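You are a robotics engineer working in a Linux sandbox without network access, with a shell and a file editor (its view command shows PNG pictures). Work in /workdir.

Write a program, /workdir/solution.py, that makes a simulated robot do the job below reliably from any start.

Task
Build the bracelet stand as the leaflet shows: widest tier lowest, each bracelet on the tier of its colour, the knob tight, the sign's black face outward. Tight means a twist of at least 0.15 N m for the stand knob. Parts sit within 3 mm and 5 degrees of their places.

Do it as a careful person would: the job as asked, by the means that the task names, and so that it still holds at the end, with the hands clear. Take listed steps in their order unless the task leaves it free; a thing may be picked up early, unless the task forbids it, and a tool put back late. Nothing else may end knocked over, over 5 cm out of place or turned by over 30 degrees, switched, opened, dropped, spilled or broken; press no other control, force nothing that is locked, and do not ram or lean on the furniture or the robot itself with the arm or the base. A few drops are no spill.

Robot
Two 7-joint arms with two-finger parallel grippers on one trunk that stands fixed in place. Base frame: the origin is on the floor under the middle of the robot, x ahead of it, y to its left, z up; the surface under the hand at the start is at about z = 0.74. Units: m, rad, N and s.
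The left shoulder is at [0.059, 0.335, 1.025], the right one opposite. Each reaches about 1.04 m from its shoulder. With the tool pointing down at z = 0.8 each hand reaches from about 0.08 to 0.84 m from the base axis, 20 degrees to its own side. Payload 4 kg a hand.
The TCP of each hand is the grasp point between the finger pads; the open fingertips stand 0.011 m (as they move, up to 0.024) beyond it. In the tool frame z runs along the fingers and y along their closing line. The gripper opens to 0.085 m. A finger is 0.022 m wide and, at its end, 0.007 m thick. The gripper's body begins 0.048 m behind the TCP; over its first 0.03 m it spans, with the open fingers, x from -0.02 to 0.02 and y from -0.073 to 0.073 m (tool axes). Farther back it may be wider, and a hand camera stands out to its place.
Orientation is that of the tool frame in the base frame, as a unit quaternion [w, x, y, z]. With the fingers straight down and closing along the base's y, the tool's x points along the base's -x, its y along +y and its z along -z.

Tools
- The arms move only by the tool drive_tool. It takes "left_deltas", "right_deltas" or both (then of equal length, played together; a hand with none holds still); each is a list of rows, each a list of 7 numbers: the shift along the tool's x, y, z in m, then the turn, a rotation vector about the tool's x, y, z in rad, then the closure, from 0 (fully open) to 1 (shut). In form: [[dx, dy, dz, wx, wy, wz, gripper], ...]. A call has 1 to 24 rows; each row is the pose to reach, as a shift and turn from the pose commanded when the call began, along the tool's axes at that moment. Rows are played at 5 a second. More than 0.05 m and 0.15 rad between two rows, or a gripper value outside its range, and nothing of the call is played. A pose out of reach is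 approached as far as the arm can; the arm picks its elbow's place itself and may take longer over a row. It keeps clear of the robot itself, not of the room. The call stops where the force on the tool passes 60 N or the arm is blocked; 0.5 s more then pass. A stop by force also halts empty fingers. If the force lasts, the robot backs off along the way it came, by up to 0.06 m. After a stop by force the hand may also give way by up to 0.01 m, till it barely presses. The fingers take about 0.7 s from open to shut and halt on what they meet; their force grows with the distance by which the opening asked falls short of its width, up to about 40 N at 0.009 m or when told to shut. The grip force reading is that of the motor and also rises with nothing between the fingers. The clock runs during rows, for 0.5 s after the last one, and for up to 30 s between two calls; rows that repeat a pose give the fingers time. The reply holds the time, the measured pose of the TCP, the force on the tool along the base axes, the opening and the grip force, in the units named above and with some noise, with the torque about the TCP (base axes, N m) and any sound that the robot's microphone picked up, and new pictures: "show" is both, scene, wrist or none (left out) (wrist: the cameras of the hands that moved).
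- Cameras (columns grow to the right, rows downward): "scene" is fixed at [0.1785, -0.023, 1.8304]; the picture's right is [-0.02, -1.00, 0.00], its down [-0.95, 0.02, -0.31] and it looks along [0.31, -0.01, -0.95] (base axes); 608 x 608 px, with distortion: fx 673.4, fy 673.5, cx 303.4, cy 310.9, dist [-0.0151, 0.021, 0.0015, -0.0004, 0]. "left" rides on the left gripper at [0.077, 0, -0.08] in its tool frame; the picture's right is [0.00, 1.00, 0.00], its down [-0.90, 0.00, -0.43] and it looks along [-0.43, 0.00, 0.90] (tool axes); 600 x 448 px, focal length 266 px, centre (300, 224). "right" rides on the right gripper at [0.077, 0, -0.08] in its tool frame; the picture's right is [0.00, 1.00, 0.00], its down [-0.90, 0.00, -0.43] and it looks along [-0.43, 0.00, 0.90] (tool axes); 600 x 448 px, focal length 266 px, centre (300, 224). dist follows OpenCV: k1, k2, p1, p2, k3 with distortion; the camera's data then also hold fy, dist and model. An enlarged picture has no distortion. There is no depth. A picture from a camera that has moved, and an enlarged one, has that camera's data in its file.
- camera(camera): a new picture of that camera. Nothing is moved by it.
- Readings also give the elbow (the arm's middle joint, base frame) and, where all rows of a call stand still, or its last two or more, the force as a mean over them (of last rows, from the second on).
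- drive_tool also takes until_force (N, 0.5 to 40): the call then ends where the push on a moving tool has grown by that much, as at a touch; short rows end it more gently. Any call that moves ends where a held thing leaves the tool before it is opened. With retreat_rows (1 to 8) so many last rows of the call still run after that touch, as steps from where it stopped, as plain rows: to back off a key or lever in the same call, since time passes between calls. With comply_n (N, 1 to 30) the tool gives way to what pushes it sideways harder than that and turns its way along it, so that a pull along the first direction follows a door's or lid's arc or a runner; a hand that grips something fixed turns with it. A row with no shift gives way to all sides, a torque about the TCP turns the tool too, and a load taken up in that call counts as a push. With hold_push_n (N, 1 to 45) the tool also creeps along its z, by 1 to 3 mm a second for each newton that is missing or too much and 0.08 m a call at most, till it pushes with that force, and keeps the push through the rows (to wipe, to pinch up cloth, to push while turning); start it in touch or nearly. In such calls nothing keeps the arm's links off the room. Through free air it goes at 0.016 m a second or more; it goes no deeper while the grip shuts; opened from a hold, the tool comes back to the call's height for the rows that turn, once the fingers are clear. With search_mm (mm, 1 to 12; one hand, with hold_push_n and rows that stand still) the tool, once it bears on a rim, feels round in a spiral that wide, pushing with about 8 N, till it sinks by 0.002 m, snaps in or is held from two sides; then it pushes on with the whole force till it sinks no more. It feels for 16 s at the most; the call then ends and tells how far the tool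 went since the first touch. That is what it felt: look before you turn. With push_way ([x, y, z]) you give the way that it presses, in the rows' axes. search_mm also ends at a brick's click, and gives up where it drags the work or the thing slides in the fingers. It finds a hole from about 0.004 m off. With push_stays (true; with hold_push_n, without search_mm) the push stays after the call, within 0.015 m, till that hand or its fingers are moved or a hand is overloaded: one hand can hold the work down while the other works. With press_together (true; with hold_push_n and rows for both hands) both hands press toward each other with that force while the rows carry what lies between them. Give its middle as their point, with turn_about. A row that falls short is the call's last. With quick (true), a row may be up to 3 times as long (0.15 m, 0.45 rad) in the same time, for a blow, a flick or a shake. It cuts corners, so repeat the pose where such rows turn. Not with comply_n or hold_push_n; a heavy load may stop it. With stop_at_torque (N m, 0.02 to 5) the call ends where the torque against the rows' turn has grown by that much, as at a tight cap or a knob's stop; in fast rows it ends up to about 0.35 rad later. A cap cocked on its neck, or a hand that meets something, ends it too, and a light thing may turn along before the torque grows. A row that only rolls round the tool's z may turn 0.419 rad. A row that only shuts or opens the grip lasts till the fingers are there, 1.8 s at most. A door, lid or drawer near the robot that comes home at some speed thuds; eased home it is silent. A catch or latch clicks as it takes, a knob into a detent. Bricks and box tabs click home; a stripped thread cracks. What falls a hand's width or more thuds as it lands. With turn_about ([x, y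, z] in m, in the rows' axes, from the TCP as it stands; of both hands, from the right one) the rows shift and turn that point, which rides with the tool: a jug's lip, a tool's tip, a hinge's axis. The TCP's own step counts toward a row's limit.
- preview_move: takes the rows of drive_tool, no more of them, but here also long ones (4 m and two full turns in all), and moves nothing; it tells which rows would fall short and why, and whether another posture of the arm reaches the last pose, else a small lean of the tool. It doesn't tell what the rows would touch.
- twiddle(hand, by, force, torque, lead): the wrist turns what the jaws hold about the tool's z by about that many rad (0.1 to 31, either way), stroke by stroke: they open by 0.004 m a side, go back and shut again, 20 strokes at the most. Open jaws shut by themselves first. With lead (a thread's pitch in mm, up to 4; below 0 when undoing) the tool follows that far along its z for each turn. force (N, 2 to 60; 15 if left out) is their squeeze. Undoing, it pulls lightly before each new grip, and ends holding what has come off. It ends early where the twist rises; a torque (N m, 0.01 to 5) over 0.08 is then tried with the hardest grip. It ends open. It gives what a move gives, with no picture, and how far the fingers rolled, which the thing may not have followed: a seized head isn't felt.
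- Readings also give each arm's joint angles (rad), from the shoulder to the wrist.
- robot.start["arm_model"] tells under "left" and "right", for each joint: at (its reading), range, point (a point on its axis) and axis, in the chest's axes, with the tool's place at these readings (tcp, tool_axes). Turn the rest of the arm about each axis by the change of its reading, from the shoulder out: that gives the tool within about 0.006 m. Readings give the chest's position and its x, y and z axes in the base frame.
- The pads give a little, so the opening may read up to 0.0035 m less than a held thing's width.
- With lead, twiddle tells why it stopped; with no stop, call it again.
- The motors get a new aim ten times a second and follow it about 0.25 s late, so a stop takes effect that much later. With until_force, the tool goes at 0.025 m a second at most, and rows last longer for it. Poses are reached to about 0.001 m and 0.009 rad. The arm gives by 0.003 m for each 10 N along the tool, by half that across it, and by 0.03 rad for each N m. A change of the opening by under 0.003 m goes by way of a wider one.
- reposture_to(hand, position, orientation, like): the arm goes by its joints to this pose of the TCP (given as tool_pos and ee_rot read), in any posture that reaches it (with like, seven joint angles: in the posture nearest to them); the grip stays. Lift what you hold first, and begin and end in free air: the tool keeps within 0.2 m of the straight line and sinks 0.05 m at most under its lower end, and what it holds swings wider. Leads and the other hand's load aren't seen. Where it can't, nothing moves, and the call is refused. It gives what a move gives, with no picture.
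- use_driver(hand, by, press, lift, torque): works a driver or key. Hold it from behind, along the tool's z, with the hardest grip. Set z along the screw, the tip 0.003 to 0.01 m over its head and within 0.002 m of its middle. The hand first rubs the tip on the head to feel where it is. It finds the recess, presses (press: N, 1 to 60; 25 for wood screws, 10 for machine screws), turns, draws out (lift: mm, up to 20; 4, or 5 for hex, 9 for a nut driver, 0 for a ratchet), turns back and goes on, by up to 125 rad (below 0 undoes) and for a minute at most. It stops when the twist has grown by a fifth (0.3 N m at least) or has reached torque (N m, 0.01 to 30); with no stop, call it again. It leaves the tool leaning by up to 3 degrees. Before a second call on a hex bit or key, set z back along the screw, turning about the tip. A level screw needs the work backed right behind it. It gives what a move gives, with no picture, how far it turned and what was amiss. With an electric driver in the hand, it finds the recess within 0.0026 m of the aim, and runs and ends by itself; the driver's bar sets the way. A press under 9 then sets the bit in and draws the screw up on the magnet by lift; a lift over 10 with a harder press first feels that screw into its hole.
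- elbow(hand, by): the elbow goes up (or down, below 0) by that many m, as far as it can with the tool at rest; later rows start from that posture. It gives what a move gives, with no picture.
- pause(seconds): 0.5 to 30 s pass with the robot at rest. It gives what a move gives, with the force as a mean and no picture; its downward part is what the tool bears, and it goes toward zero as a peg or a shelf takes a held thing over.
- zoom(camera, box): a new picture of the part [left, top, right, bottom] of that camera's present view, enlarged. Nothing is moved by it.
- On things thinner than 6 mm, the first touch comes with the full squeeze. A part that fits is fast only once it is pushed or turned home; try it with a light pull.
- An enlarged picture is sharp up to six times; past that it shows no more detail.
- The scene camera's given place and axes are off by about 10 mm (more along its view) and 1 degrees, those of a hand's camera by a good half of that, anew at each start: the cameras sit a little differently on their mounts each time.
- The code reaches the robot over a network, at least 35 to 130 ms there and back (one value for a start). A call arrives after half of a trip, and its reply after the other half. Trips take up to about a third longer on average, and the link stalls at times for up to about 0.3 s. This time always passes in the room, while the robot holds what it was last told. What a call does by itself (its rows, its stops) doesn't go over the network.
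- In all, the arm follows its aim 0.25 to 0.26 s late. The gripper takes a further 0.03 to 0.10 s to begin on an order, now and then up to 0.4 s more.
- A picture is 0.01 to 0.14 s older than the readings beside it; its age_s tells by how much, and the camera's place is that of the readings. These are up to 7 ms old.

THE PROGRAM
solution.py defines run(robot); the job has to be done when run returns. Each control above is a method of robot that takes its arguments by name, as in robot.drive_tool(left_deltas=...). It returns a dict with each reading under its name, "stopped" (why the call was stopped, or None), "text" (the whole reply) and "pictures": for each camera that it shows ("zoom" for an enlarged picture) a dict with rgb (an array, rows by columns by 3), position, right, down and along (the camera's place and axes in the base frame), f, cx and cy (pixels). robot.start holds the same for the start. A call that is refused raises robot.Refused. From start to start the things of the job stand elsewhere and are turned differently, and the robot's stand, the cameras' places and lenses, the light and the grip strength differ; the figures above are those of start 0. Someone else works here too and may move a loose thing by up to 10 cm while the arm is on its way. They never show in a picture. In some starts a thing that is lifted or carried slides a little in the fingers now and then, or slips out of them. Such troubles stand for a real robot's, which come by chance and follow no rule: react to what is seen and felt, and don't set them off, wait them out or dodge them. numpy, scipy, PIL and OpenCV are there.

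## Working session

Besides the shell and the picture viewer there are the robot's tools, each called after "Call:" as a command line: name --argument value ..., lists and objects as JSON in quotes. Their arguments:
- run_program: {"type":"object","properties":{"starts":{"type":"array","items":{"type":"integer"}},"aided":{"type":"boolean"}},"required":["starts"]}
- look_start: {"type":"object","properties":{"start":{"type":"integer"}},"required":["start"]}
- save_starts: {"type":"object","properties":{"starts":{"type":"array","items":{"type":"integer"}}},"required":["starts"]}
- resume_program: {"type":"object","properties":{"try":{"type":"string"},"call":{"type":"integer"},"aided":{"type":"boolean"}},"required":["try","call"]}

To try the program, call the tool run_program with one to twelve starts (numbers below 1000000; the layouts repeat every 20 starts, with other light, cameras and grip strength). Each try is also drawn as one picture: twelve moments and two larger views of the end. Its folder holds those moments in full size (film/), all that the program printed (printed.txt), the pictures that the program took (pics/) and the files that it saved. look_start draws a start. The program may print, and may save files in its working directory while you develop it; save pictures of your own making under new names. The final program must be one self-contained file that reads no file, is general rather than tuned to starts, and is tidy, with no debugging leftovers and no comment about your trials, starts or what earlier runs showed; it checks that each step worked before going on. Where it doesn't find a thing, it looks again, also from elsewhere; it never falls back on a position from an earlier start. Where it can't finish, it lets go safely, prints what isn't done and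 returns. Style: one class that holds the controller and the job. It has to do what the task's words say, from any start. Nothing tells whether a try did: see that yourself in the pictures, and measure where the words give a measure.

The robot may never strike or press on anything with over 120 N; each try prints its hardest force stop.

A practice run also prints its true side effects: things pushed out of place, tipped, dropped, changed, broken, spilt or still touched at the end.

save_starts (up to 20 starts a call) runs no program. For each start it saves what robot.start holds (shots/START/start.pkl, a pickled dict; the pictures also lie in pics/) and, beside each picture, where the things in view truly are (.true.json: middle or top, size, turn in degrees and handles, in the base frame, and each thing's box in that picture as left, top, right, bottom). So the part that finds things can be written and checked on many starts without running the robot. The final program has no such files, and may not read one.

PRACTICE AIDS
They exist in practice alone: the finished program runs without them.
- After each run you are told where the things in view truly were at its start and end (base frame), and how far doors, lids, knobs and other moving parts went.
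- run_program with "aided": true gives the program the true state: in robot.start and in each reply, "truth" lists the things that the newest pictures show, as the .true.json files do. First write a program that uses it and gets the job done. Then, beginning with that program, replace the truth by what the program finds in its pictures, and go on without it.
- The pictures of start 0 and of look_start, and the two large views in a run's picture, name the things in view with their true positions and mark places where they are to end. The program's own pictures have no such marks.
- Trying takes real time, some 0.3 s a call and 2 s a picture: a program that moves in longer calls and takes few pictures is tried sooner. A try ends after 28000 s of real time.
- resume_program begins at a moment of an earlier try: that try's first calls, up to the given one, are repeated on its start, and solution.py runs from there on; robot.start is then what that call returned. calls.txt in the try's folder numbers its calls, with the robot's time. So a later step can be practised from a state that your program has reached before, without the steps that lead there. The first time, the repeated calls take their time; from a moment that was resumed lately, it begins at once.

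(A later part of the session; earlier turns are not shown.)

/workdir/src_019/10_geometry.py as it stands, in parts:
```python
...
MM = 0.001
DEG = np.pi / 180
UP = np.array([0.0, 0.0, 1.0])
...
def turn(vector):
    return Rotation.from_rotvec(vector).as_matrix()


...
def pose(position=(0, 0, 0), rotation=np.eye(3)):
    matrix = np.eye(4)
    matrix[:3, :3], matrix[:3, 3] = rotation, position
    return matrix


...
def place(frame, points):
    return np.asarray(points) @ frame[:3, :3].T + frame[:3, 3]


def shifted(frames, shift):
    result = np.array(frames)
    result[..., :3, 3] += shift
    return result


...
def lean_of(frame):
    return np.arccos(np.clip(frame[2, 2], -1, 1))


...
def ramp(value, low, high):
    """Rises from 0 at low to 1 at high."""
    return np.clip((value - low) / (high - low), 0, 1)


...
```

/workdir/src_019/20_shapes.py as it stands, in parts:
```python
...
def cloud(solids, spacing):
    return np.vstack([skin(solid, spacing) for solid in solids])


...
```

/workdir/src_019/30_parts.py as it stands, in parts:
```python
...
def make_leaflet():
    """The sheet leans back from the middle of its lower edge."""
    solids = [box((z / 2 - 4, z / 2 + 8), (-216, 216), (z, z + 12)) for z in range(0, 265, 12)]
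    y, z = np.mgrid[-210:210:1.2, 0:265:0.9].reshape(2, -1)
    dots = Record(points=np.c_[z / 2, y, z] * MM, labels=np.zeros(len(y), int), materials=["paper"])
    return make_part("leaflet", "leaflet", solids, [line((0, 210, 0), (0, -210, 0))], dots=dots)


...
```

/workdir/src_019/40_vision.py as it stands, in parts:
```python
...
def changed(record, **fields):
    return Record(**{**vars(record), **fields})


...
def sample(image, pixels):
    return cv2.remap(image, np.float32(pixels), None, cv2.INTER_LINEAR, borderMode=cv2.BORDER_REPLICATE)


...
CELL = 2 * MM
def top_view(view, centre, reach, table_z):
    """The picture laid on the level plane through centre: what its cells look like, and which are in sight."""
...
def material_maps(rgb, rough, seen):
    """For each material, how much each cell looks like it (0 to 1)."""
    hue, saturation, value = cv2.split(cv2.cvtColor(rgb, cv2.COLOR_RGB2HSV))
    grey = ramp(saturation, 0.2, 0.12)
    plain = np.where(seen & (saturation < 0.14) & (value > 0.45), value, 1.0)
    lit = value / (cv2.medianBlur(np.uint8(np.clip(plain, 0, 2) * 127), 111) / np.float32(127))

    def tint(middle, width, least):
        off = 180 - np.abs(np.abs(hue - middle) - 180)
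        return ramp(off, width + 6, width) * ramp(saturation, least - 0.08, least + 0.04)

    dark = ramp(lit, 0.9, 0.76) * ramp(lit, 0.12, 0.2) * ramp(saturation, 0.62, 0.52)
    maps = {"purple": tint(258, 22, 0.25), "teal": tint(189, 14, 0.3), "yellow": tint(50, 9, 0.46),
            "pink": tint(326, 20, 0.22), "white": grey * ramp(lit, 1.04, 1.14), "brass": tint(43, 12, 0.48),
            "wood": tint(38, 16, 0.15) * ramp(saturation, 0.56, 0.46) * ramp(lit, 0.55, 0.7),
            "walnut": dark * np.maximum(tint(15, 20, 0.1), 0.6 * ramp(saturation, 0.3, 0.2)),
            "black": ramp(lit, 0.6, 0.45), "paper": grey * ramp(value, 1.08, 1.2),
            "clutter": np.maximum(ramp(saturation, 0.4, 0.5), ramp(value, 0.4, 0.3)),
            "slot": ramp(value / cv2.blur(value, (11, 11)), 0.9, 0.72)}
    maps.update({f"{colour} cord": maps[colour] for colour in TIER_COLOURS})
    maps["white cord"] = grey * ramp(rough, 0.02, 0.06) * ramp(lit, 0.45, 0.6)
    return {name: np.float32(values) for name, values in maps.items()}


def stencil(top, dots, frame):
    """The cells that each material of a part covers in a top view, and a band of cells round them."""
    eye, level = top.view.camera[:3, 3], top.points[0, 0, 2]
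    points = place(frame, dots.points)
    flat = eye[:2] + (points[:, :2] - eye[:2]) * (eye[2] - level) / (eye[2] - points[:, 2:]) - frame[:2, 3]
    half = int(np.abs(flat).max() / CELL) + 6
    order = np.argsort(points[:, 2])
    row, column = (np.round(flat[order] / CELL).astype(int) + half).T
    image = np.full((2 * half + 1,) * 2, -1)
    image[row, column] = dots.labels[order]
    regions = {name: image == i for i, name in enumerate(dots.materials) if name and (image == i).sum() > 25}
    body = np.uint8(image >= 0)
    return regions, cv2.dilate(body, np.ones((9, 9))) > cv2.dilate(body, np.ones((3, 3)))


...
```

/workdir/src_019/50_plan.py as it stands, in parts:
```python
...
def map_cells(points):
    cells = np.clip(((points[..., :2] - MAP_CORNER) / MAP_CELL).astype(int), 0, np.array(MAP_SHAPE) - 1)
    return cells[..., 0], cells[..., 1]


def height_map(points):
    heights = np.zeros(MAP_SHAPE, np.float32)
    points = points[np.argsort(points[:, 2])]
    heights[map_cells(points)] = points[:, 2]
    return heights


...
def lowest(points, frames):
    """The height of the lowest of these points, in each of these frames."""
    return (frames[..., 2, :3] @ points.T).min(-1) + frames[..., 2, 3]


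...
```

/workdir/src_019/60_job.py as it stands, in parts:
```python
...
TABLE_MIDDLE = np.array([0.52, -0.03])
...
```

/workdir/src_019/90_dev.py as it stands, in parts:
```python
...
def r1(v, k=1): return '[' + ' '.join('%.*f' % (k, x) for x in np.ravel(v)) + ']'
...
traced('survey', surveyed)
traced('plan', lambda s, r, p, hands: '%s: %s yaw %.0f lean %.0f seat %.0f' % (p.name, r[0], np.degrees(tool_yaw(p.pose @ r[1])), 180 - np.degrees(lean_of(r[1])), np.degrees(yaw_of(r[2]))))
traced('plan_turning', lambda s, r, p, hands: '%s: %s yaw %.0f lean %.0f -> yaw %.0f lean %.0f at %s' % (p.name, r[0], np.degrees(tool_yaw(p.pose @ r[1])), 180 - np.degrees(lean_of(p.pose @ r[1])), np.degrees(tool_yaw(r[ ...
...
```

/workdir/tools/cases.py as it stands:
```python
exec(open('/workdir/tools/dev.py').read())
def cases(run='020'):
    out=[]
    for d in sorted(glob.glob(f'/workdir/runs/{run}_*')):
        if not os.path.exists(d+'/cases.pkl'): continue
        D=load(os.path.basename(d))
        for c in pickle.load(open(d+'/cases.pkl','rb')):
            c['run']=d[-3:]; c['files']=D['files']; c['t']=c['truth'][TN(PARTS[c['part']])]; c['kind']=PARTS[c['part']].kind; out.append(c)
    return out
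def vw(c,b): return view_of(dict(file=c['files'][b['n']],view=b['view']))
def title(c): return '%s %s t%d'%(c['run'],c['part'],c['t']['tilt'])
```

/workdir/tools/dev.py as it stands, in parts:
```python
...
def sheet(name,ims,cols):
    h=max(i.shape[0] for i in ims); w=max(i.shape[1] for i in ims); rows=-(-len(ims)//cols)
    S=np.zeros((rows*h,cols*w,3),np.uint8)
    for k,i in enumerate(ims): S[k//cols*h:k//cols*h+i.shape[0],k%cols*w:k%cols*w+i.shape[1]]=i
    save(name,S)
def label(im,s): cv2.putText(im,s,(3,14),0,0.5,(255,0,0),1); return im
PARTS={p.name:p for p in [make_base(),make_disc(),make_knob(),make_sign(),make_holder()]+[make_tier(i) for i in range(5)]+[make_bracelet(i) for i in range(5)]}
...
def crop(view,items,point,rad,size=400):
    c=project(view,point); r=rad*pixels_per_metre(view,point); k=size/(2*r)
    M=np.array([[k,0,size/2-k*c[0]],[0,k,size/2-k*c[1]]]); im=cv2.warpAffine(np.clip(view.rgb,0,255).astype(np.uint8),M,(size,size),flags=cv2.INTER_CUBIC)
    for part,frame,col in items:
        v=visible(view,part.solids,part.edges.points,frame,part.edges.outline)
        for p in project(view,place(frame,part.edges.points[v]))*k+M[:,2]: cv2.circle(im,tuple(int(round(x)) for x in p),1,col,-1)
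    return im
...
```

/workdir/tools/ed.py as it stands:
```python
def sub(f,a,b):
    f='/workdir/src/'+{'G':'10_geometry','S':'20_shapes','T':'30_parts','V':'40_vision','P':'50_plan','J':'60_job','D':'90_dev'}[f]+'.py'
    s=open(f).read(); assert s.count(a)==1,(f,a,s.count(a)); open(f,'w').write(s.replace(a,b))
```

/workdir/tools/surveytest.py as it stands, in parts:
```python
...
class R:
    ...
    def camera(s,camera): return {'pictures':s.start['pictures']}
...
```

View /tmp/sign.png

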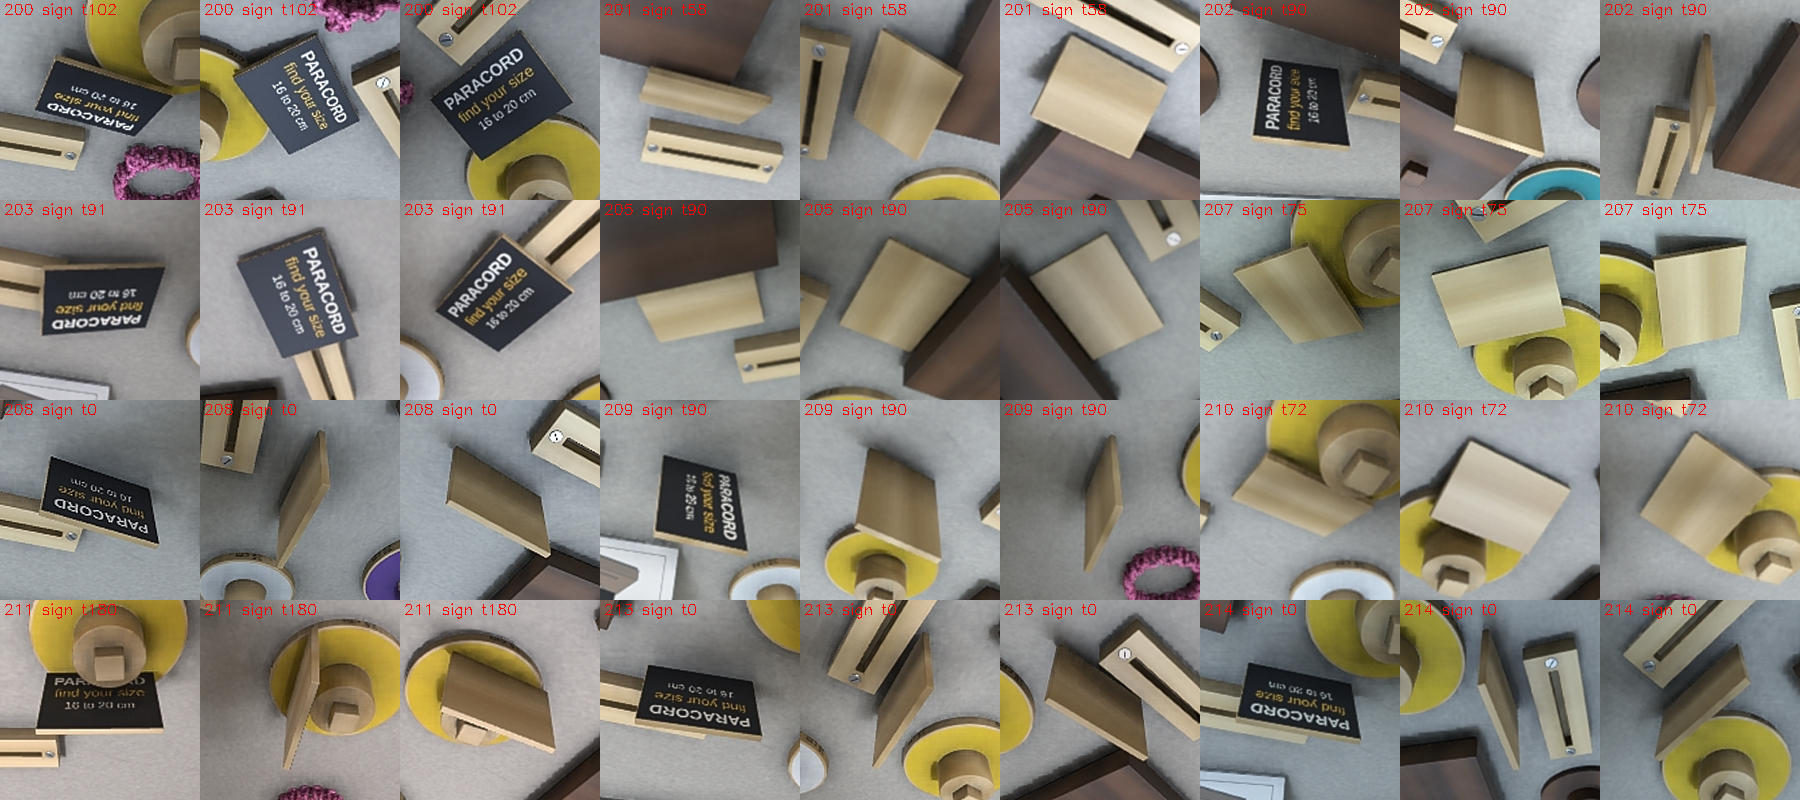

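View /tmp/a.png

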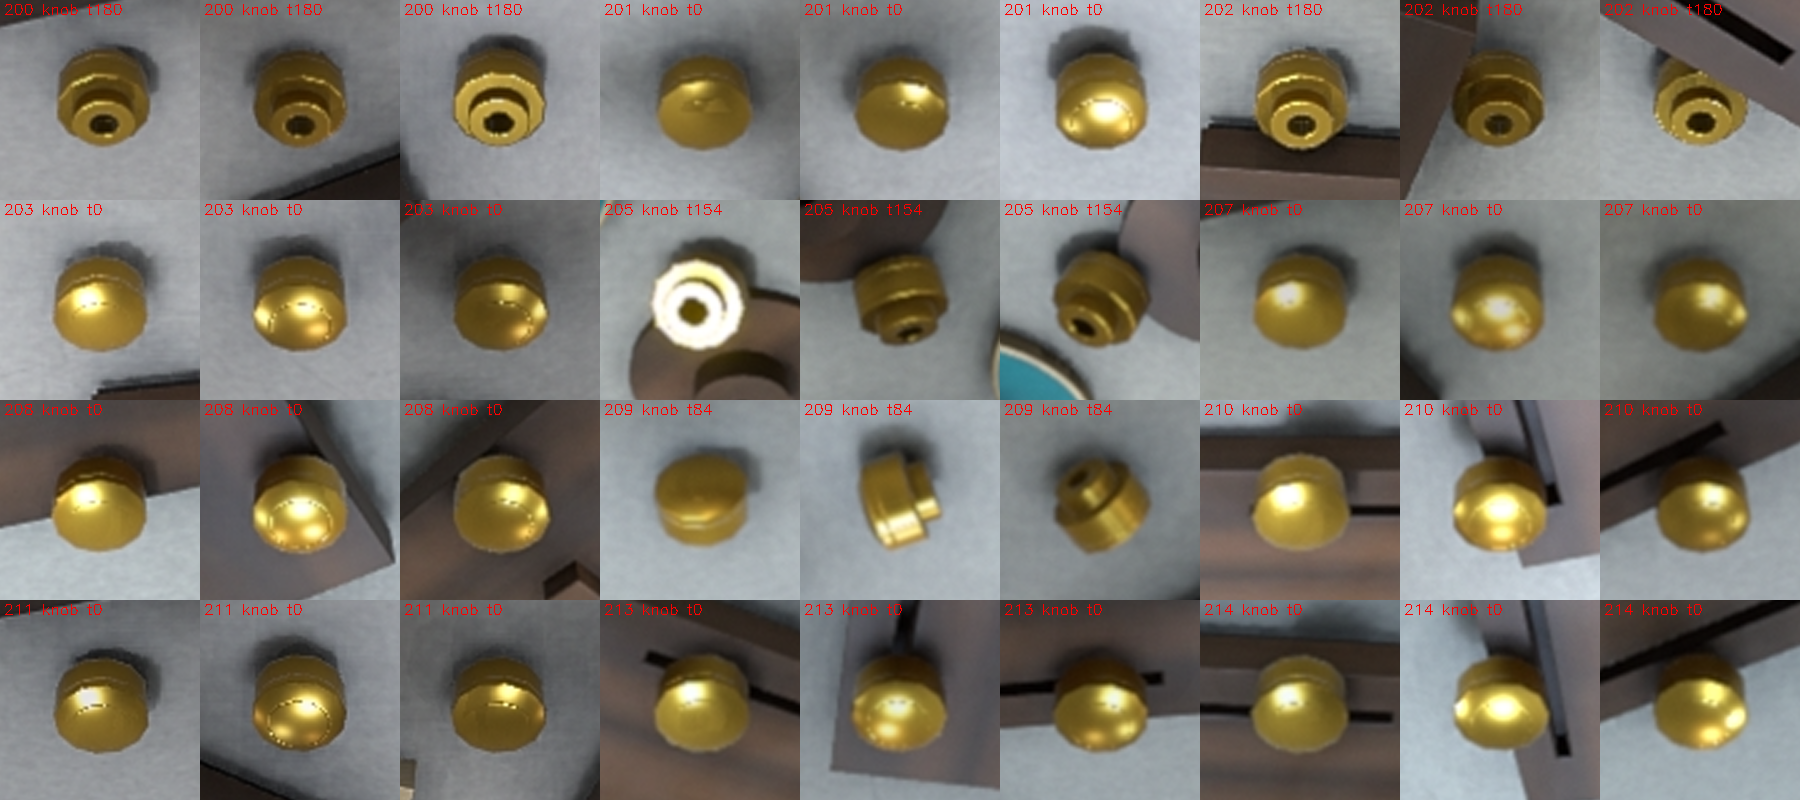

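```bash
cd /workdir && cat > /tmp/e.py <<'E'
exec(open('/workdir/tools/ed.py').read())
sub('V','''            "slot": ramp(value / cv2.blur(value, (11, 11)), 0.9, 0.72)}''','''            "slot": ramp(value / cv2.blur(value, (11, 11)), 0.9, 0.72),
            "table": grey * ramp(lit, 0.4, 0.6) * ramp(lit, 1.3, 1.1)}''')
sub('V','''def stencil(top, dots, frame):
    """The cells that each material of a part covers in a top view, and a band of cells round them."""
    eye, level = top.view.camera[:3, 3], top.points[0, 0, 2]
    points = place(frame, dots.points)
    flat = eye[:2] + (points[:, :2] - eye[:2]) * (eye[2] - level) / (eye[2] - points[:, 2:]) - frame[:2, 3]
''','''def cells_of(top, points):
    """The rows and columns at which points show in a top view."""
    eye, corner = top.view.camera[:3, 3], top.points[0, 0]
    slope = (points[..., :2] - eye[:2]) / np.maximum(eye[2] - points[..., 2:], 0.01)
    return (eye[:2] + slope * (eye[2] - corner[2]) - corner[:2]) / CELL


def stencil(top, dots, frame):
    """The cells that each material of a part covers in a top view, and a band of cells round them."""
    points = place(frame, dots.points)
    flat = cells_of(top, points) - (frame[:2, 3] - top.points[0, 0, :2]) / CELL
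''')
sub('V','''    half = int(np.abs(flat).max() / CELL) + 6
    order = np.argsort(points[:, 2])
    row, column = (np.round(flat[order] / CELL).astype(int) + half).T''','''    half = int(np.abs(flat).max()) + 6
    order = np.argsort(points[:, 2])
    row, column = (np.round(flat[order]).astype(int) + half).T''')
E
python3 /tmp/e.py
cat > src/45_fallen.py <<'E'
# ---------------------------------------------------------------- a part that may lie anyhow

def weigh(top, part, things):
    """Notes how much better each material of a part explains each cell than the table and the known things do."""
    names = ["table"] + [name for thing in things for name in thing.dots.materials]
    points = np.vstack([place(thing.pose, thing.dots.points) for thing in things])
    labels = np.concatenate([np.array([names.index(name) if name else 0 for name in thing.dots.materials] + [0])[thing.dots.labels] for thing in things])
    order = np.argsort(points[:, 2])
    row, column = np.clip(np.round(cells_of(top, points[order])).astype(int), 0, len(top.seen) - 1).T
    known = np.zeros(top.seen.shape, np.uint8)
    known[row, column] = labels[order]
    known = cv2.morphologyEx(known, cv2.MORPH_CLOSE, np.ones((3, 3)))
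    usual = sum(top.maps[name] * cv2.dilate(np.float32(known == i), np.ones((3, 3))) for i, name in enumerate(names) if name and (known == i).any())
    floor = np.where(known > 0, -0.2, -1)
    top.gains = {name: np.float32(np.maximum(top.maps[name] - np.minimum(usual, 1), floor) * top.seen) for name in part.dots.materials if name}
    return top
E
cat > /tmp/loc.py <<'E'
exec(open('/workdir/tools/cases.py').read())
import sys
PARTS['leaflet']=make_leaflet()
def known(c): return [changed(PARTS[n],pose=p) for n,p in c['poses'].items() if p is not None]
ims=[]
for c in cases():
    part=PARTS[c['part']]; v=vw(c,c['after']); z=c['table_z']; th=known(c)
    top=weigh(top_view(v,np.r_[TABLE_MIDDLE,z+0.012],0.66,z),part,th)
    heights=np.maximum(height_map(np.vstack([place(t.pose,t.cloud) for t in th if t.kind!='leaflet'])),z)
    spots=top.points[::2,::2].copy(); spots[...,2]=heights[map_cells(spots)]+0.012
    g=np.max([np.maximum(x,0) for x in top.gains.values()],0)
    r=np.abs(part.cloud[:,:2]).max()
    s=sample(cv2.GaussianBlur(g,(0,0),0.6*r/CELL),cells_of(top,spots)[...,::-1])
    d=np.linalg.norm(spots[...,:2]-c['spot'][:2],axis=-1); w=s/(1+(d/0.15)**2)
    i=np.unravel_index(np.argmax(w),w.shape); e=spots[i]-c['t']['centre']
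    far=np.linalg.norm(spots[...,:2]-c['t']['centre'][:2],axis=-1)>0.07
    print(title(c).ljust(26),'err',r1(e*1e3,0),'s %.2f'%s[i],'rival %.2f (w %.2f)'%(s[far].max(),w[far].max()),'BAD' if np.linalg.norm(e[:2])>0.03 else '')
E
time python3 /tmp/loc.py | sort -k2,3
```

```text
201 knob t0                err [1 2 2] s 0.62 rival 0.78 (w 0.04) 
203 knob t0                err [1 1 2] s 0.58 rival 0.80 (w 0.06) 
207 knob t0                err [2 0 2] s 0.61 rival 0.81 (w 0.08) 
208 knob t0                err [2 2 2] s 0.65 rival 0.79 (w 0.07) 
210 knob t0                err [4 -2 2] s 0.60 rival 0.79 (w 0.06) 
211 knob t0                err [4 0 2] s 0.62 rival 0.79 (w 0.07) 
213 knob t0                err [2 4 2] s 0.62 rival 0.80 (w 0.06) 
214 knob t0                err [2 0 2] s 0.63 rival 0.82 (w 0.05) 
205 knob t154              err [2 0 -1] s 0.74 rival 0.79 (w 0.07) 
200 knob t180              err [1 -1 2] s 0.72 rival 0.81 (w 0.07) 
202 knob t180              err [2 2 2] s 0.69 rival 0.79 (w 0.05) 
209 knob t84               err [1 2 -1] s 0.69 rival 0.81 (w 0.07) 
200 pink bracelet t44      err [5 1 -7] s 0.32 rival 0.08 (w 0.07) 
210 pink bracelet t32      err [3 5 -12] s 0.28 rival 0.08 (w 0.05) 
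214 pink bracelet t15      err [5 -1 -4] s 0.32 rival 0.09 (w 0.07) 
201 pink tier t13          err [4 -2 -19] s 0.65 rival 0.28 (w 0.12) 
202 pink tier t31          err [-5 4 -30] s 0.59 rival 0.13 (w 0.11) 
203 pink tier t0           err [0 -1 -9] s 0.66 rival 0.18 (w 0.14) 
207 pink tier t23          err [-4 -4 -25] s 0.61 rival 0.19 (w 0.18) 
208 pink tier t12          err [1 -3 -19] s 0.70 rival 0.54 (w 0.20) 
211 pink tier t14          err [-1 2 -20] s 0.63 rival 0.16 (w 0.13) 
213 pink tier t18          err [5 5 -24] s 0.67 rival 0.19 (w 0.12) 
201 purple bracelet t0     err [-4 3 3] s 0.20 rival 0.07 (w 0.06) 
202 purple bracelet t13    err [2 6 -4] s 0.19 rival 0.06 (w 0.05) 
200 purple tier t30        err [8 -10 -25] s 0.58 rival 0.29 (w 0.25) 
203 purple tier t11        err [-3 -3 -19] s 0.63 rival 0.23 (w 0.19) 
205 purple tier t14        err [6 6 -22] s 0.69 rival 0.30 (w 0.24) 
207 purple tier t0         err [1 3 -23] s 0.64 rival 0.28 (w 0.23) 
209 purple tier t29        err [10 -11 -24] s 0.61 rival 0.26 (w 0.21) 
210 purple tier t19        err [-9 -16 10] s 0.61 rival 0.31 (w 0.26) 
211 purple tier t27        err [21 -1 -23] s 0.62 rival 0.28 (w 0.28) 
214 purple tier t4         err [5 1 -30] s 0.69 rival 0.23 (w 0.19) 
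208 sign t0                err [7 -5 -14] s 0.30 rival 1.00 (w 0.15) 
213 sign t0                err [10 -7 -15] s 0.41 rival 1.00 (w 0.23) 
214 sign t0                err [8 -9 -14] s 0.37 rival 0.91 (w 0.17) 
200 sign t102              err [-5 -5 4] s 0.45 rival 0.83 (w 0.17) 
211 sign t180              err [4 -6 -14] s 0.26 rival 0.99 (w 0.13) 
201 sign t58               err [0 1 -4] s 0.56 rival 0.99 (w 0.13) 
210 sign t72               err [3 -9 2] s 0.52 rival 0.94 (w 0.17) 
207 sign t75               err [6 -3 3] s 0.58 rival 0.99 (w 0.19) 
202 sign t90               err [8 9 -23] s 0.35 rival 1.00 (w 0.17) 
205 sign t90               err [1 1 10] s 0.62 rival 1.00 (w 0.20) 
209 sign t90               err [117 -179 -23] s 0.36 rival 0.96 (w 0.19) BAD
203 sign t91               err [-3 -13 1] s 0.45 rival 1.00 (w 0.21) 
208 teal bracelet t42      err [2 0 -17] s 0.35 rival 0.07 (w 0.06) 
209 teal bracelet t15      err [3 -12 -14] s 0.22 rival 0.07 (w 0.06) 
200 teal tier t14          err [-2 -1 -21] s 0.58 rival 0.18 (w 0.15) 
203 teal tier t11          err [3 -2 -18] s 0.64 rival 0.24 (w 0.19) 
213 teal tier t13          err [0 -5 -21] s 0.63 rival 0.18 (w 0.15) 
200 top disc t20           err [2 -4 -10] s 0.73 rival 0.71 (w 0.12) 
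201 top disc t0            err [-231 11 -39] s 0.50 rival 0.66 (w 0.15) BAD
202 top disc t10           err [23 -11 -4] s 0.26 rival 0.68 (w 0.12) 
203 top disc t0            err [301 -156 -21] s 0.56 rival 0.66 (w 0.09) BAD
205 top disc t30           err [8 -3 -15] s 0.75 rival 0.75 (w 0.17) 
207 top disc t7            err [4 -10 -17] s 0.63 rival 0.71 (w 0.21) 
208 top disc t0            err [-219 81 -21] s 0.48 rival 0.69 (w 0.14) BAD
209 top disc t22           err [3 3 -11] s 0.71 rival 0.66 (w 0.11) 
210 top disc t35           err [1 4 -9] s 0.68 rival 0.72 (w 0.11) 
211 top disc t14           err [-3 1 -6] s 0.71 rival 0.70 (w 0.16) 
214 top disc t34           err [6 7 -18] s 0.65 rival 0.70 (w 0.24) 
203 white bracelet t37     err [10 -16 19] s 0.20 rival 0.26 (w 0.05) 
213 white bracelet t0      err [312 278 2] s 0.31 rival 0.31 (w 0.03) BAD
200 white tier t3          err [8 2 -45] s 0.59 rival 0.75 (w 0.12) 
202 white tier t0          err [-2 1 -37] s 0.57 rival 0.83 (w 0.12) 
205 white tier t126        err [-13 -9 -9] s 0.75 rival 0.39 (w 0.21) 
207 white tier t92         err [43 98 -20] s 0.39 rival 0.87 (w 0.34) BAD
208 white tier t22         err [-21 54 -33] s 0.61 rival 0.75 (w 0.53) BAD
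210 white tier t28         err [-8 -7 -26] s 0.41 rival 0.53 (w 0.12) 
211 white tier t48         err [-3 -6 -40] s 0.26 rival 0.85 (w 0.09) 
205 yellow bracelet t21    err [-4 -2 9] s 0.21 rival 0.14 (w 0.05) 
201 yellow tier t50        err [5 11 -29] s 0.54 rival 0.31 (w 0.25) 
202 yellow tier t7         err [-4 2 -24] s 0.71 rival 0.19 (w 0.15) 
208 yellow tier t145       err [-131 10 -9] s 0.49 rival 0.49 (w 0.46) BAD
213 yellow tier t36        err [1 5 -25] s 0.50 rival 0.17 (w 0.12) 
214 yellow tier t25        err [9 6 -28] s 0.69 rival 0.25 (w 0.22) 
real	0m34.951s
user	0m42.350s
sys	0m1.730s
```

```bash
cd /workdir && cat > /tmp/loc2.py <<'E'
exec(open('/workdir/tools/cases.py').read())
PARTS['leaflet']=make_leaflet()
def known(c): return [changed(PARTS[n],pose=p) for n,p in c['poses'].items() if p is not None]
ims=[]
for c in cases():
    if title(c) not in ('209 sign t90','213 white bracelet t0','208 white tier t22'): continue
    part=PARTS[c['part']]; v=vw(c,c['after']); z=c['table_z']; th=known(c); v0=vw(c,c['before'])
    top=weigh(top_view(v,np.r_[TABLE_MIDDLE,z+0.012],0.66,z),part,th)
    g=np.max([np.maximum(x,0) for x in top.gains.values()],0)
    d=np.abs(cv2.GaussianBlur(np.log(v.rgb+12)-np.log(v0.rgb+12),(0,0),1)).max(-1)
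    f=lambda a:np.ascontiguousarray(np.uint8(np.clip(a if a.ndim==3 else np.dstack([a*255]*3),0,255))[::-1,::-1][130:530,30:630])
    ims+=[label(f(sample(v.rgb,top.pixels)),title(c)),f(g),f(sample(np.float32(d)*3,top.pixels))]
sheet('/tmp/a.png',ims,3)
E
python3 /tmp/loc2.py
```

```text
(no output)
```

View /tmp/a.png

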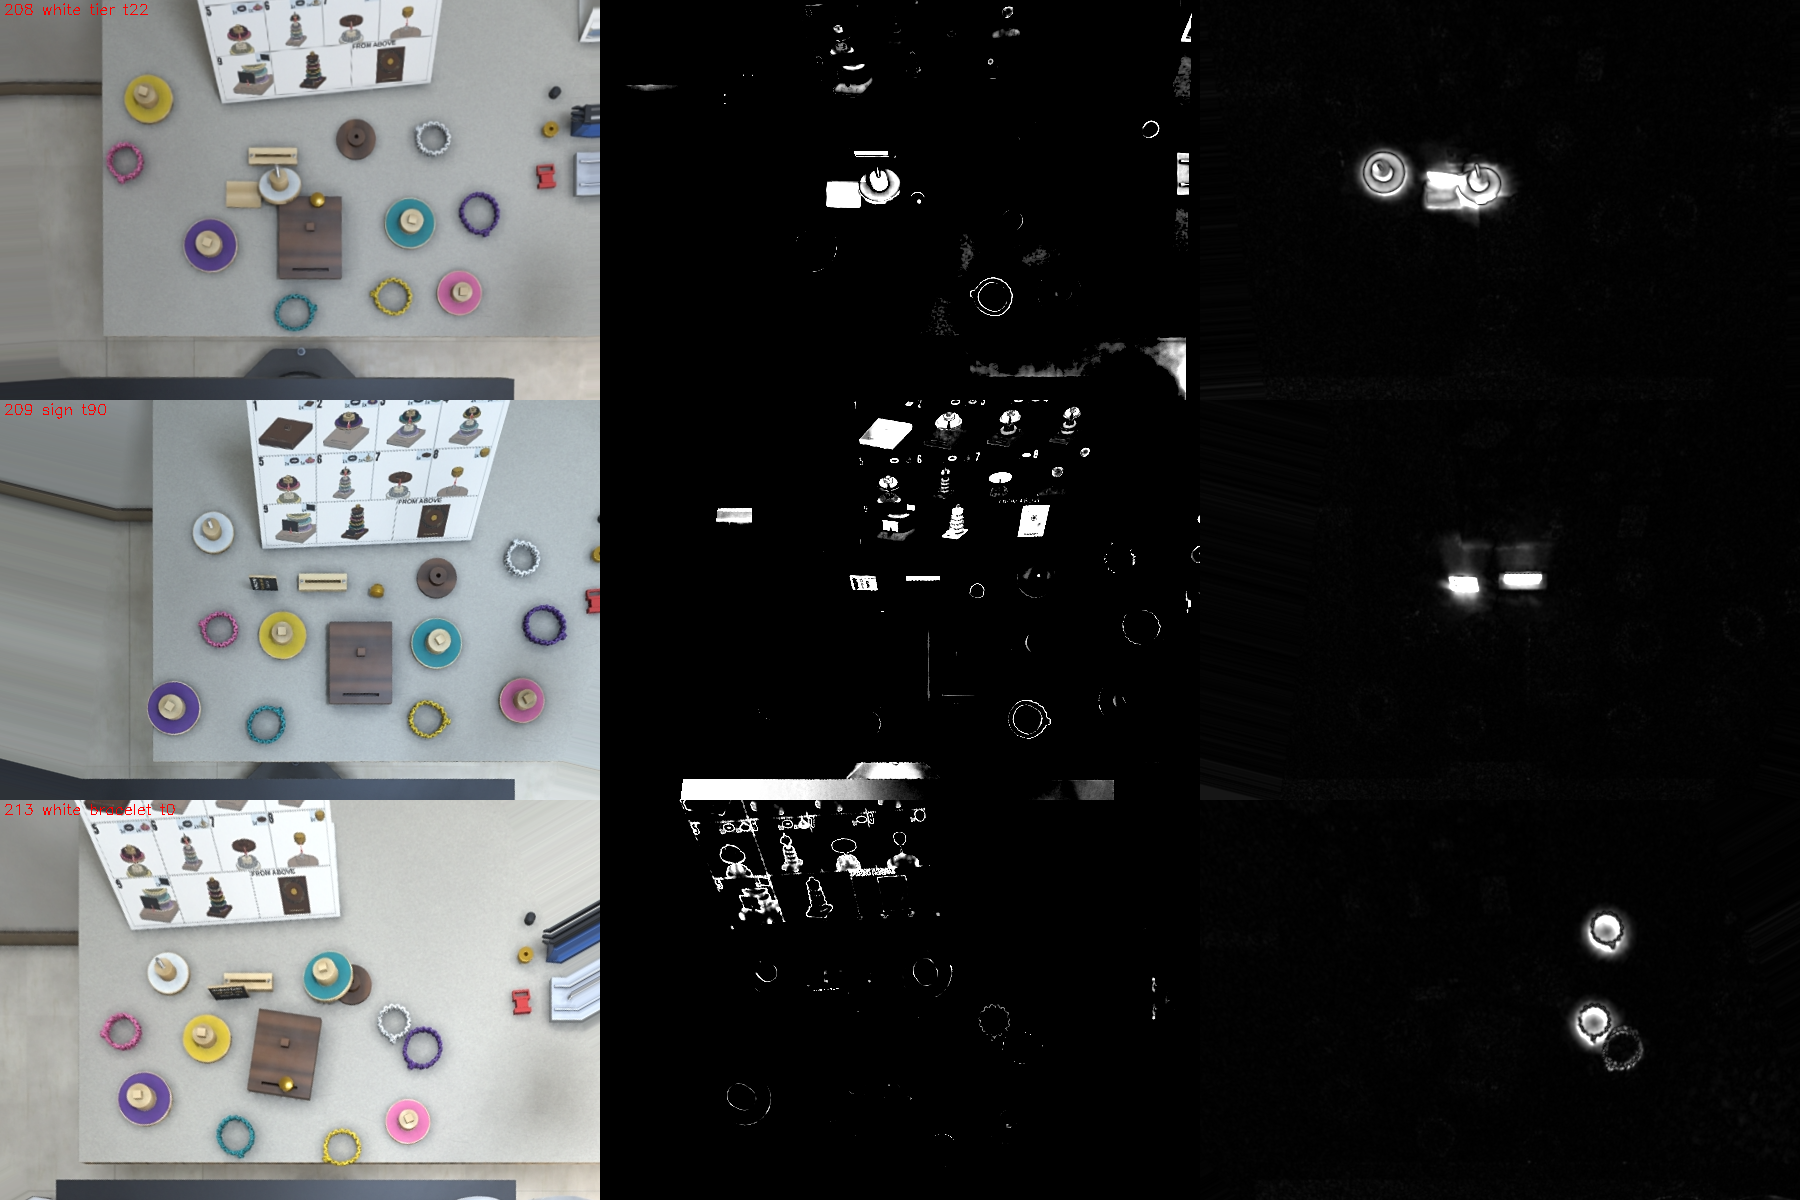

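```bash
cd /workdir && cat > src/45_fallen.py <<'E'
# ---------------------------------------------------------------- a part that may lie anyhow

def weigh(top, part, things):
    """Notes how much better each material of a part explains each cell than the table and the known things do."""
    usual, covered = np.zeros((2, *top.seen.shape), np.float32)
    for thing in things:
        cells = np.round(cells_of(top, place(thing.pose, thing.dots.points))).astype(int).clip(0, len(usual) - 1)
        for index, name in enumerate(thing.dots.materials):
            region = np.zeros_like(usual)
            region[tuple(cells[thing.dots.labels == index].T)] = 1
            region = cv2.dilate(region, np.ones((3, 3)))
            usual, covered = np.maximum(usual, region * top.maps.get(name, 0)), np.maximum(covered, region)
    top.gains = {}
    for name in filter(None, part.dots.materials):
        look = top.maps[name]
        gain = np.where(covered, np.maximum(look - usual, -0.2), look - top.maps["table"] * (1 - look))
        top.gains[name] = np.float32(gain * top.seen)
    return top


def orientations(part, step):
    """Rotations about this step apart that cover every way in which a part can lie."""
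    spins = np.arange(0, np.pi, step) if part.kind == "sign" else (0,)
    return [turn(UP * bearing) @ turn((0, lean, 0)) @ turn(UP * spin) for spin in spins
            for lean in np.linspace(0, np.pi / 2 if part.kind == "bracelet" else np.pi, int(np.pi / step) + 1)
            for bearing in np.linspace(0, 2 * np.pi, int(2 * np.pi * np.sin(lean) / step) + 1, endpoint=False)]


def match_in_space(tops, part, rotations, centre, reach, table_z):
    """For each rotation, where within reach of centre a part best explains these top views: (score, pose)."""
    steps = np.linspace(-reach, reach, 21)
    spots = centre + np.stack(np.meshgrid(steps, steps, steps), -1).reshape(21, -1, 3)
    results, middle = [], middle_of(part)
    for rotation in rotations:
        frame, score = pose(centre - rotation @ middle, rotation), 0
        for top in tops:
            regions = stencil(top, part.dots, frame)[0]
            total = sum(cv2.filter2D(top.gains[name], -1, np.float32(region), borderType=cv2.BORDER_CONSTANT)
                        for name, region in regions.items())
            origin = (frame[:2, 3] - top.points[0, 0, :2]) / CELL
            score = score + sample(total, (origin + cells_of(top, spots) - cells_of(top, centre))[..., ::-1])
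        over = lowest(part.cloud, frame) + spots[..., 2] - centre[2] - table_z
        score = score * ramp(over, -6 * MM, -MM) / (1 + np.abs(over))
        best = np.unravel_index(np.argmax(score), score.shape)
        results.append((score[best], shifted(frame, spots[best] - centre)))
    return sorted(results, key=lambda result: -result[0])


def middle_of(part):
    return UP * (part.cloud[:, 2].max() + part.cloud[:, 2].min()) / 2


def candidates(tops, part, centre, table_z):
    """The likeliest poses of a part near centre, best first: (score, pose)."""
    kept = []
    for _, frame in match_in_space(tops, part, orientations(part, 22 * DEG), centre, 0.04, table_z):
        axes = np.s_[:3, :3] if part.kind == "sign" else np.s_[:3, 2:3]
        if len(kept) < 4 and all(np.abs(frame[axes] - other[axes]).max() > 0.6 for other in kept):
            kept.append(frame)
    results = []
    for frame in kept:
        for step, reach in ((12, 12), (8, 8), (4, 5), (2, 5)):
            turns = np.mgrid[-1:2, -1:2, -1:2].reshape(3, -1).T
            turns = turns if part.kind == "sign" else turns[turns[:, 2] == 0]
            rotations = [frame[:3, :3] @ turn(vector * step * DEG) for vector in turns]
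            score, frame = match_in_space(tops, part, rotations, place(frame, middle_of(part)), reach * MM, table_z)[0]
        results.append((score, frame))
    return sorted(results, key=lambda result: -result[0])
E
cat > /tmp/six.py <<'E'
exec(open('/workdir/tools/cases.py').read())
import sys
PARTS['leaflet']=make_leaflet()
def known(c): return [changed(PARTS[n],pose=p) for n,p in c['poses'].items() if p is not None]
ims=[]; rng=np.random.default_rng(0)
def middle(p): return np.array([0.0022*(p.kind=='bracelet'),0,(p.cloud[:,2].max()+p.cloud[:,2].min())/2])
for c in cases():
    if c['kind'] not in sys.argv[1]: continue
    part=PARTS[c['part']]; z=c['table_z']; th=known(c); t0=time.time()
    centre=np.array(c['t']['centre'])+rng.normal(0,0.008,3)
    views=[vw(c,b) for b in c['views']]
    tops=[weigh(top_view(v,centre,0.13,z),part,th) for v in views]
    res=candidates(tops,part,centre,z)
    s,f=res[0]; e=place(f,middle_of(part))-c['t']['centre']
    print(title(c).ljust(24),'err',r1(e*1e3,0),'lean %.0f'%np.degrees(lean_of(f)),'|',*['%.0f/%.0f'%(s,np.degrees(lean_of(g))) for s,g in res],'%.0fs'%(time.time()-t0),flush=True)
    for v in views: ims.append(label(crop(v,[(part,f,(0,255,0))],np.array(c['t']['centre']),1.5*np.abs(part.cloud[:,:2]).max()+0.008,200),title(c)))
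sheet(sys.argv[2],ims,9)
E
(python3 /tmp/six.py knob,sign /tmp/a.png > /tmp/o1.txt 2>&1 &  python3 /tmp/six.py disc,bracelet /tmp/b.png > /tmp/o2.txt 2>&1; wait); sort -k2,2 /tmp/o1.txt; sort -k3,3 /tmp/o2.txt
```

```text
200 knob t180            err [1 1 -0] lean 177 | 492/177 465/156 463/160 421/49 3s
201 knob t0              err [-0 0 1] lean 174 | 542/174 542/172 516/90 515/90 4s
202 knob t180            err [2 0 1] lean 178 | 578/178 578/170 561/2 555/2 3s
203 knob t0              err [0 0 2] lean 164 | 531/164 531/0 529/164 512/92 3s
205 knob t154            err [1 -0 0] lean 174 | 371/174 366/140 363/27 347/122 5s
207 knob t0              err [-0 1 2] lean 156 | 489/156 487/174 470/90 466/90 4s
208 knob t0              err [-1 -1 1] lean 80 | 490/80 488/157 486/161 481/110 3s
209 knob t84             err [-1 1 1] lean 69 | 390/69 387/76 381/137 378/141 3s
210 knob t0              err [-0 0 1] lean 106 | 475/106 474/90 473/86 468/171 3s
211 knob t0              err [1 1 2] lean 157 | 513/157 507/6 491/90 484/90 4s
213 knob t0              err [-0 1 2] lean 130 | 368/130 367/116 364/149 363/35 3s
214 knob t0              err [1 -1 1] lean 82 | 471/82 471/85 468/156 467/147 3s
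200 sign t102            err [-0 2 -3] lean 84 | 1012/84 995/94 841/85 723/94 28s
201 sign t58             err [-1 -1 0] lean 124 | 2284/124 2280/57 2016/113 1809/89 26s
202 sign t90             err [-1 2 -1] lean 90 | 1035/90 855/99 741/4 635/139 29s
203 sign t91             err [1 -1 -3] lean 89 | 758/89 730/92 616/95 441/81 34s
205 sign t90             err [-2 -0 1] lean 89 | 2196/89 2194/94 2139/89 1691/94 29s
207 sign t75             err [-1 -0 -1] lean 104 | 1695/104 1681/76 1255/86 1254/94 29s
208 sign t0              err [-0 -1 0] lean 2 | 1022/2 861/179 476/180 431/93 26s
209 sign t90             err [-1 -0 1] lean 90 | 766/90 310/140 220/5 143/84 26s
210 sign t72             err [-1 0 -1] lean 73 | 1157/73 1150/108 795/90 792/92 27s
211 sign t180            err [1 1 1] lean 2 | 741/2 423/166 393/31 338/91 26s
213 sign t0              err [0 -1 -0] lean 0 | 1166/0 999/177 716/159 578/103 28s
214 sign t0              err [1 0 1] lean 2 | 730/2 668/180 282/176 279/137 26s
200 pink bracelet t44    err [3 1 3] lean 39 | 1611/39 1543/37 1079/26 694/67 5s
201 purple bracelet t0   err [1 -1 1] lean 2 | 2248/2 1727/19 1676/20 1075/33 5s
202 purple bracelet t13  err [-1 -1 -1] lean 13 | 2223/13 190/43 -0/42 -0/30 4s
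203 white bracelet t37   err [-0 -0 1] lean 32 | 1680/32 1552/26 1540/26 919/15 4s
205 yellow bracelet t21  err [3 -0 1] lean 21 | 2111/21 2022/24 1654/10 1617/23 4s
208 teal bracelet t42    err [-0 1 4] lean 38 | 1605/38 1378/28 1345/27 102/90 4s
209 teal bracelet t15    err [-2 1 1] lean 15 | 1532/15 1373/25 1105/10 58/88 4s
210 pink bracelet t32    err [-1 -0 0] lean 30 | 1664/30 1630/30 1149/37 887/8 4s
213 white bracelet t0    err [2 -0 -1] lean 2 | 1338/2 142/25 -0/30 -0/30 4s
214 pink bracelet t15    err [-1 -1 -0] lean 15 | 1908/15 1593/24 296/72 285/108 5s
200 top disc t20         err [2 0 -3] lean 17 | 3078/17 2984/168 2974/158 2970/159 6s
201 top disc t0          err [-17 1 -5] lean 18 | 1096/18 1014/168 1011/24 996/114 4s
202 top disc t10         err [17 -8 -0] lean 20 | 800/20 799/161 793/165 784/33 5s
203 top disc t0          err [2 1 -13] lean 175 | 81/175 78/11 77/2 65/37 5s
205 top disc t30         err [3 2 -2] lean 25 | 2613/25 2610/157 2505/164 2402/14 4s
207 top disc t7          err [2 -2 -4] lean 9 | 2389/9 2371/167 2364/173 2352/21 6s
208 top disc t0          err [0 1 -14] lean 178 | 1193/178 1181/2 1086/19 1055/19 5s
209 top disc t22         err [1 4 -2] lean 16 | 2629/16 2628/168 2532/23 2495/158 5s
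210 top disc t35         err [1 2 -2] lean 32 | 2600/32 2557/153 2329/172 2251/5 5s
211 top disc t14         err [-0 2 -1] lean 12 | 2892/12 2726/174 2649/20 2517/160 4s
214 top disc t34         err [-3 8 -15] lean 156 | 2618/156 2616/26 2601/164 2393/12 5s
```

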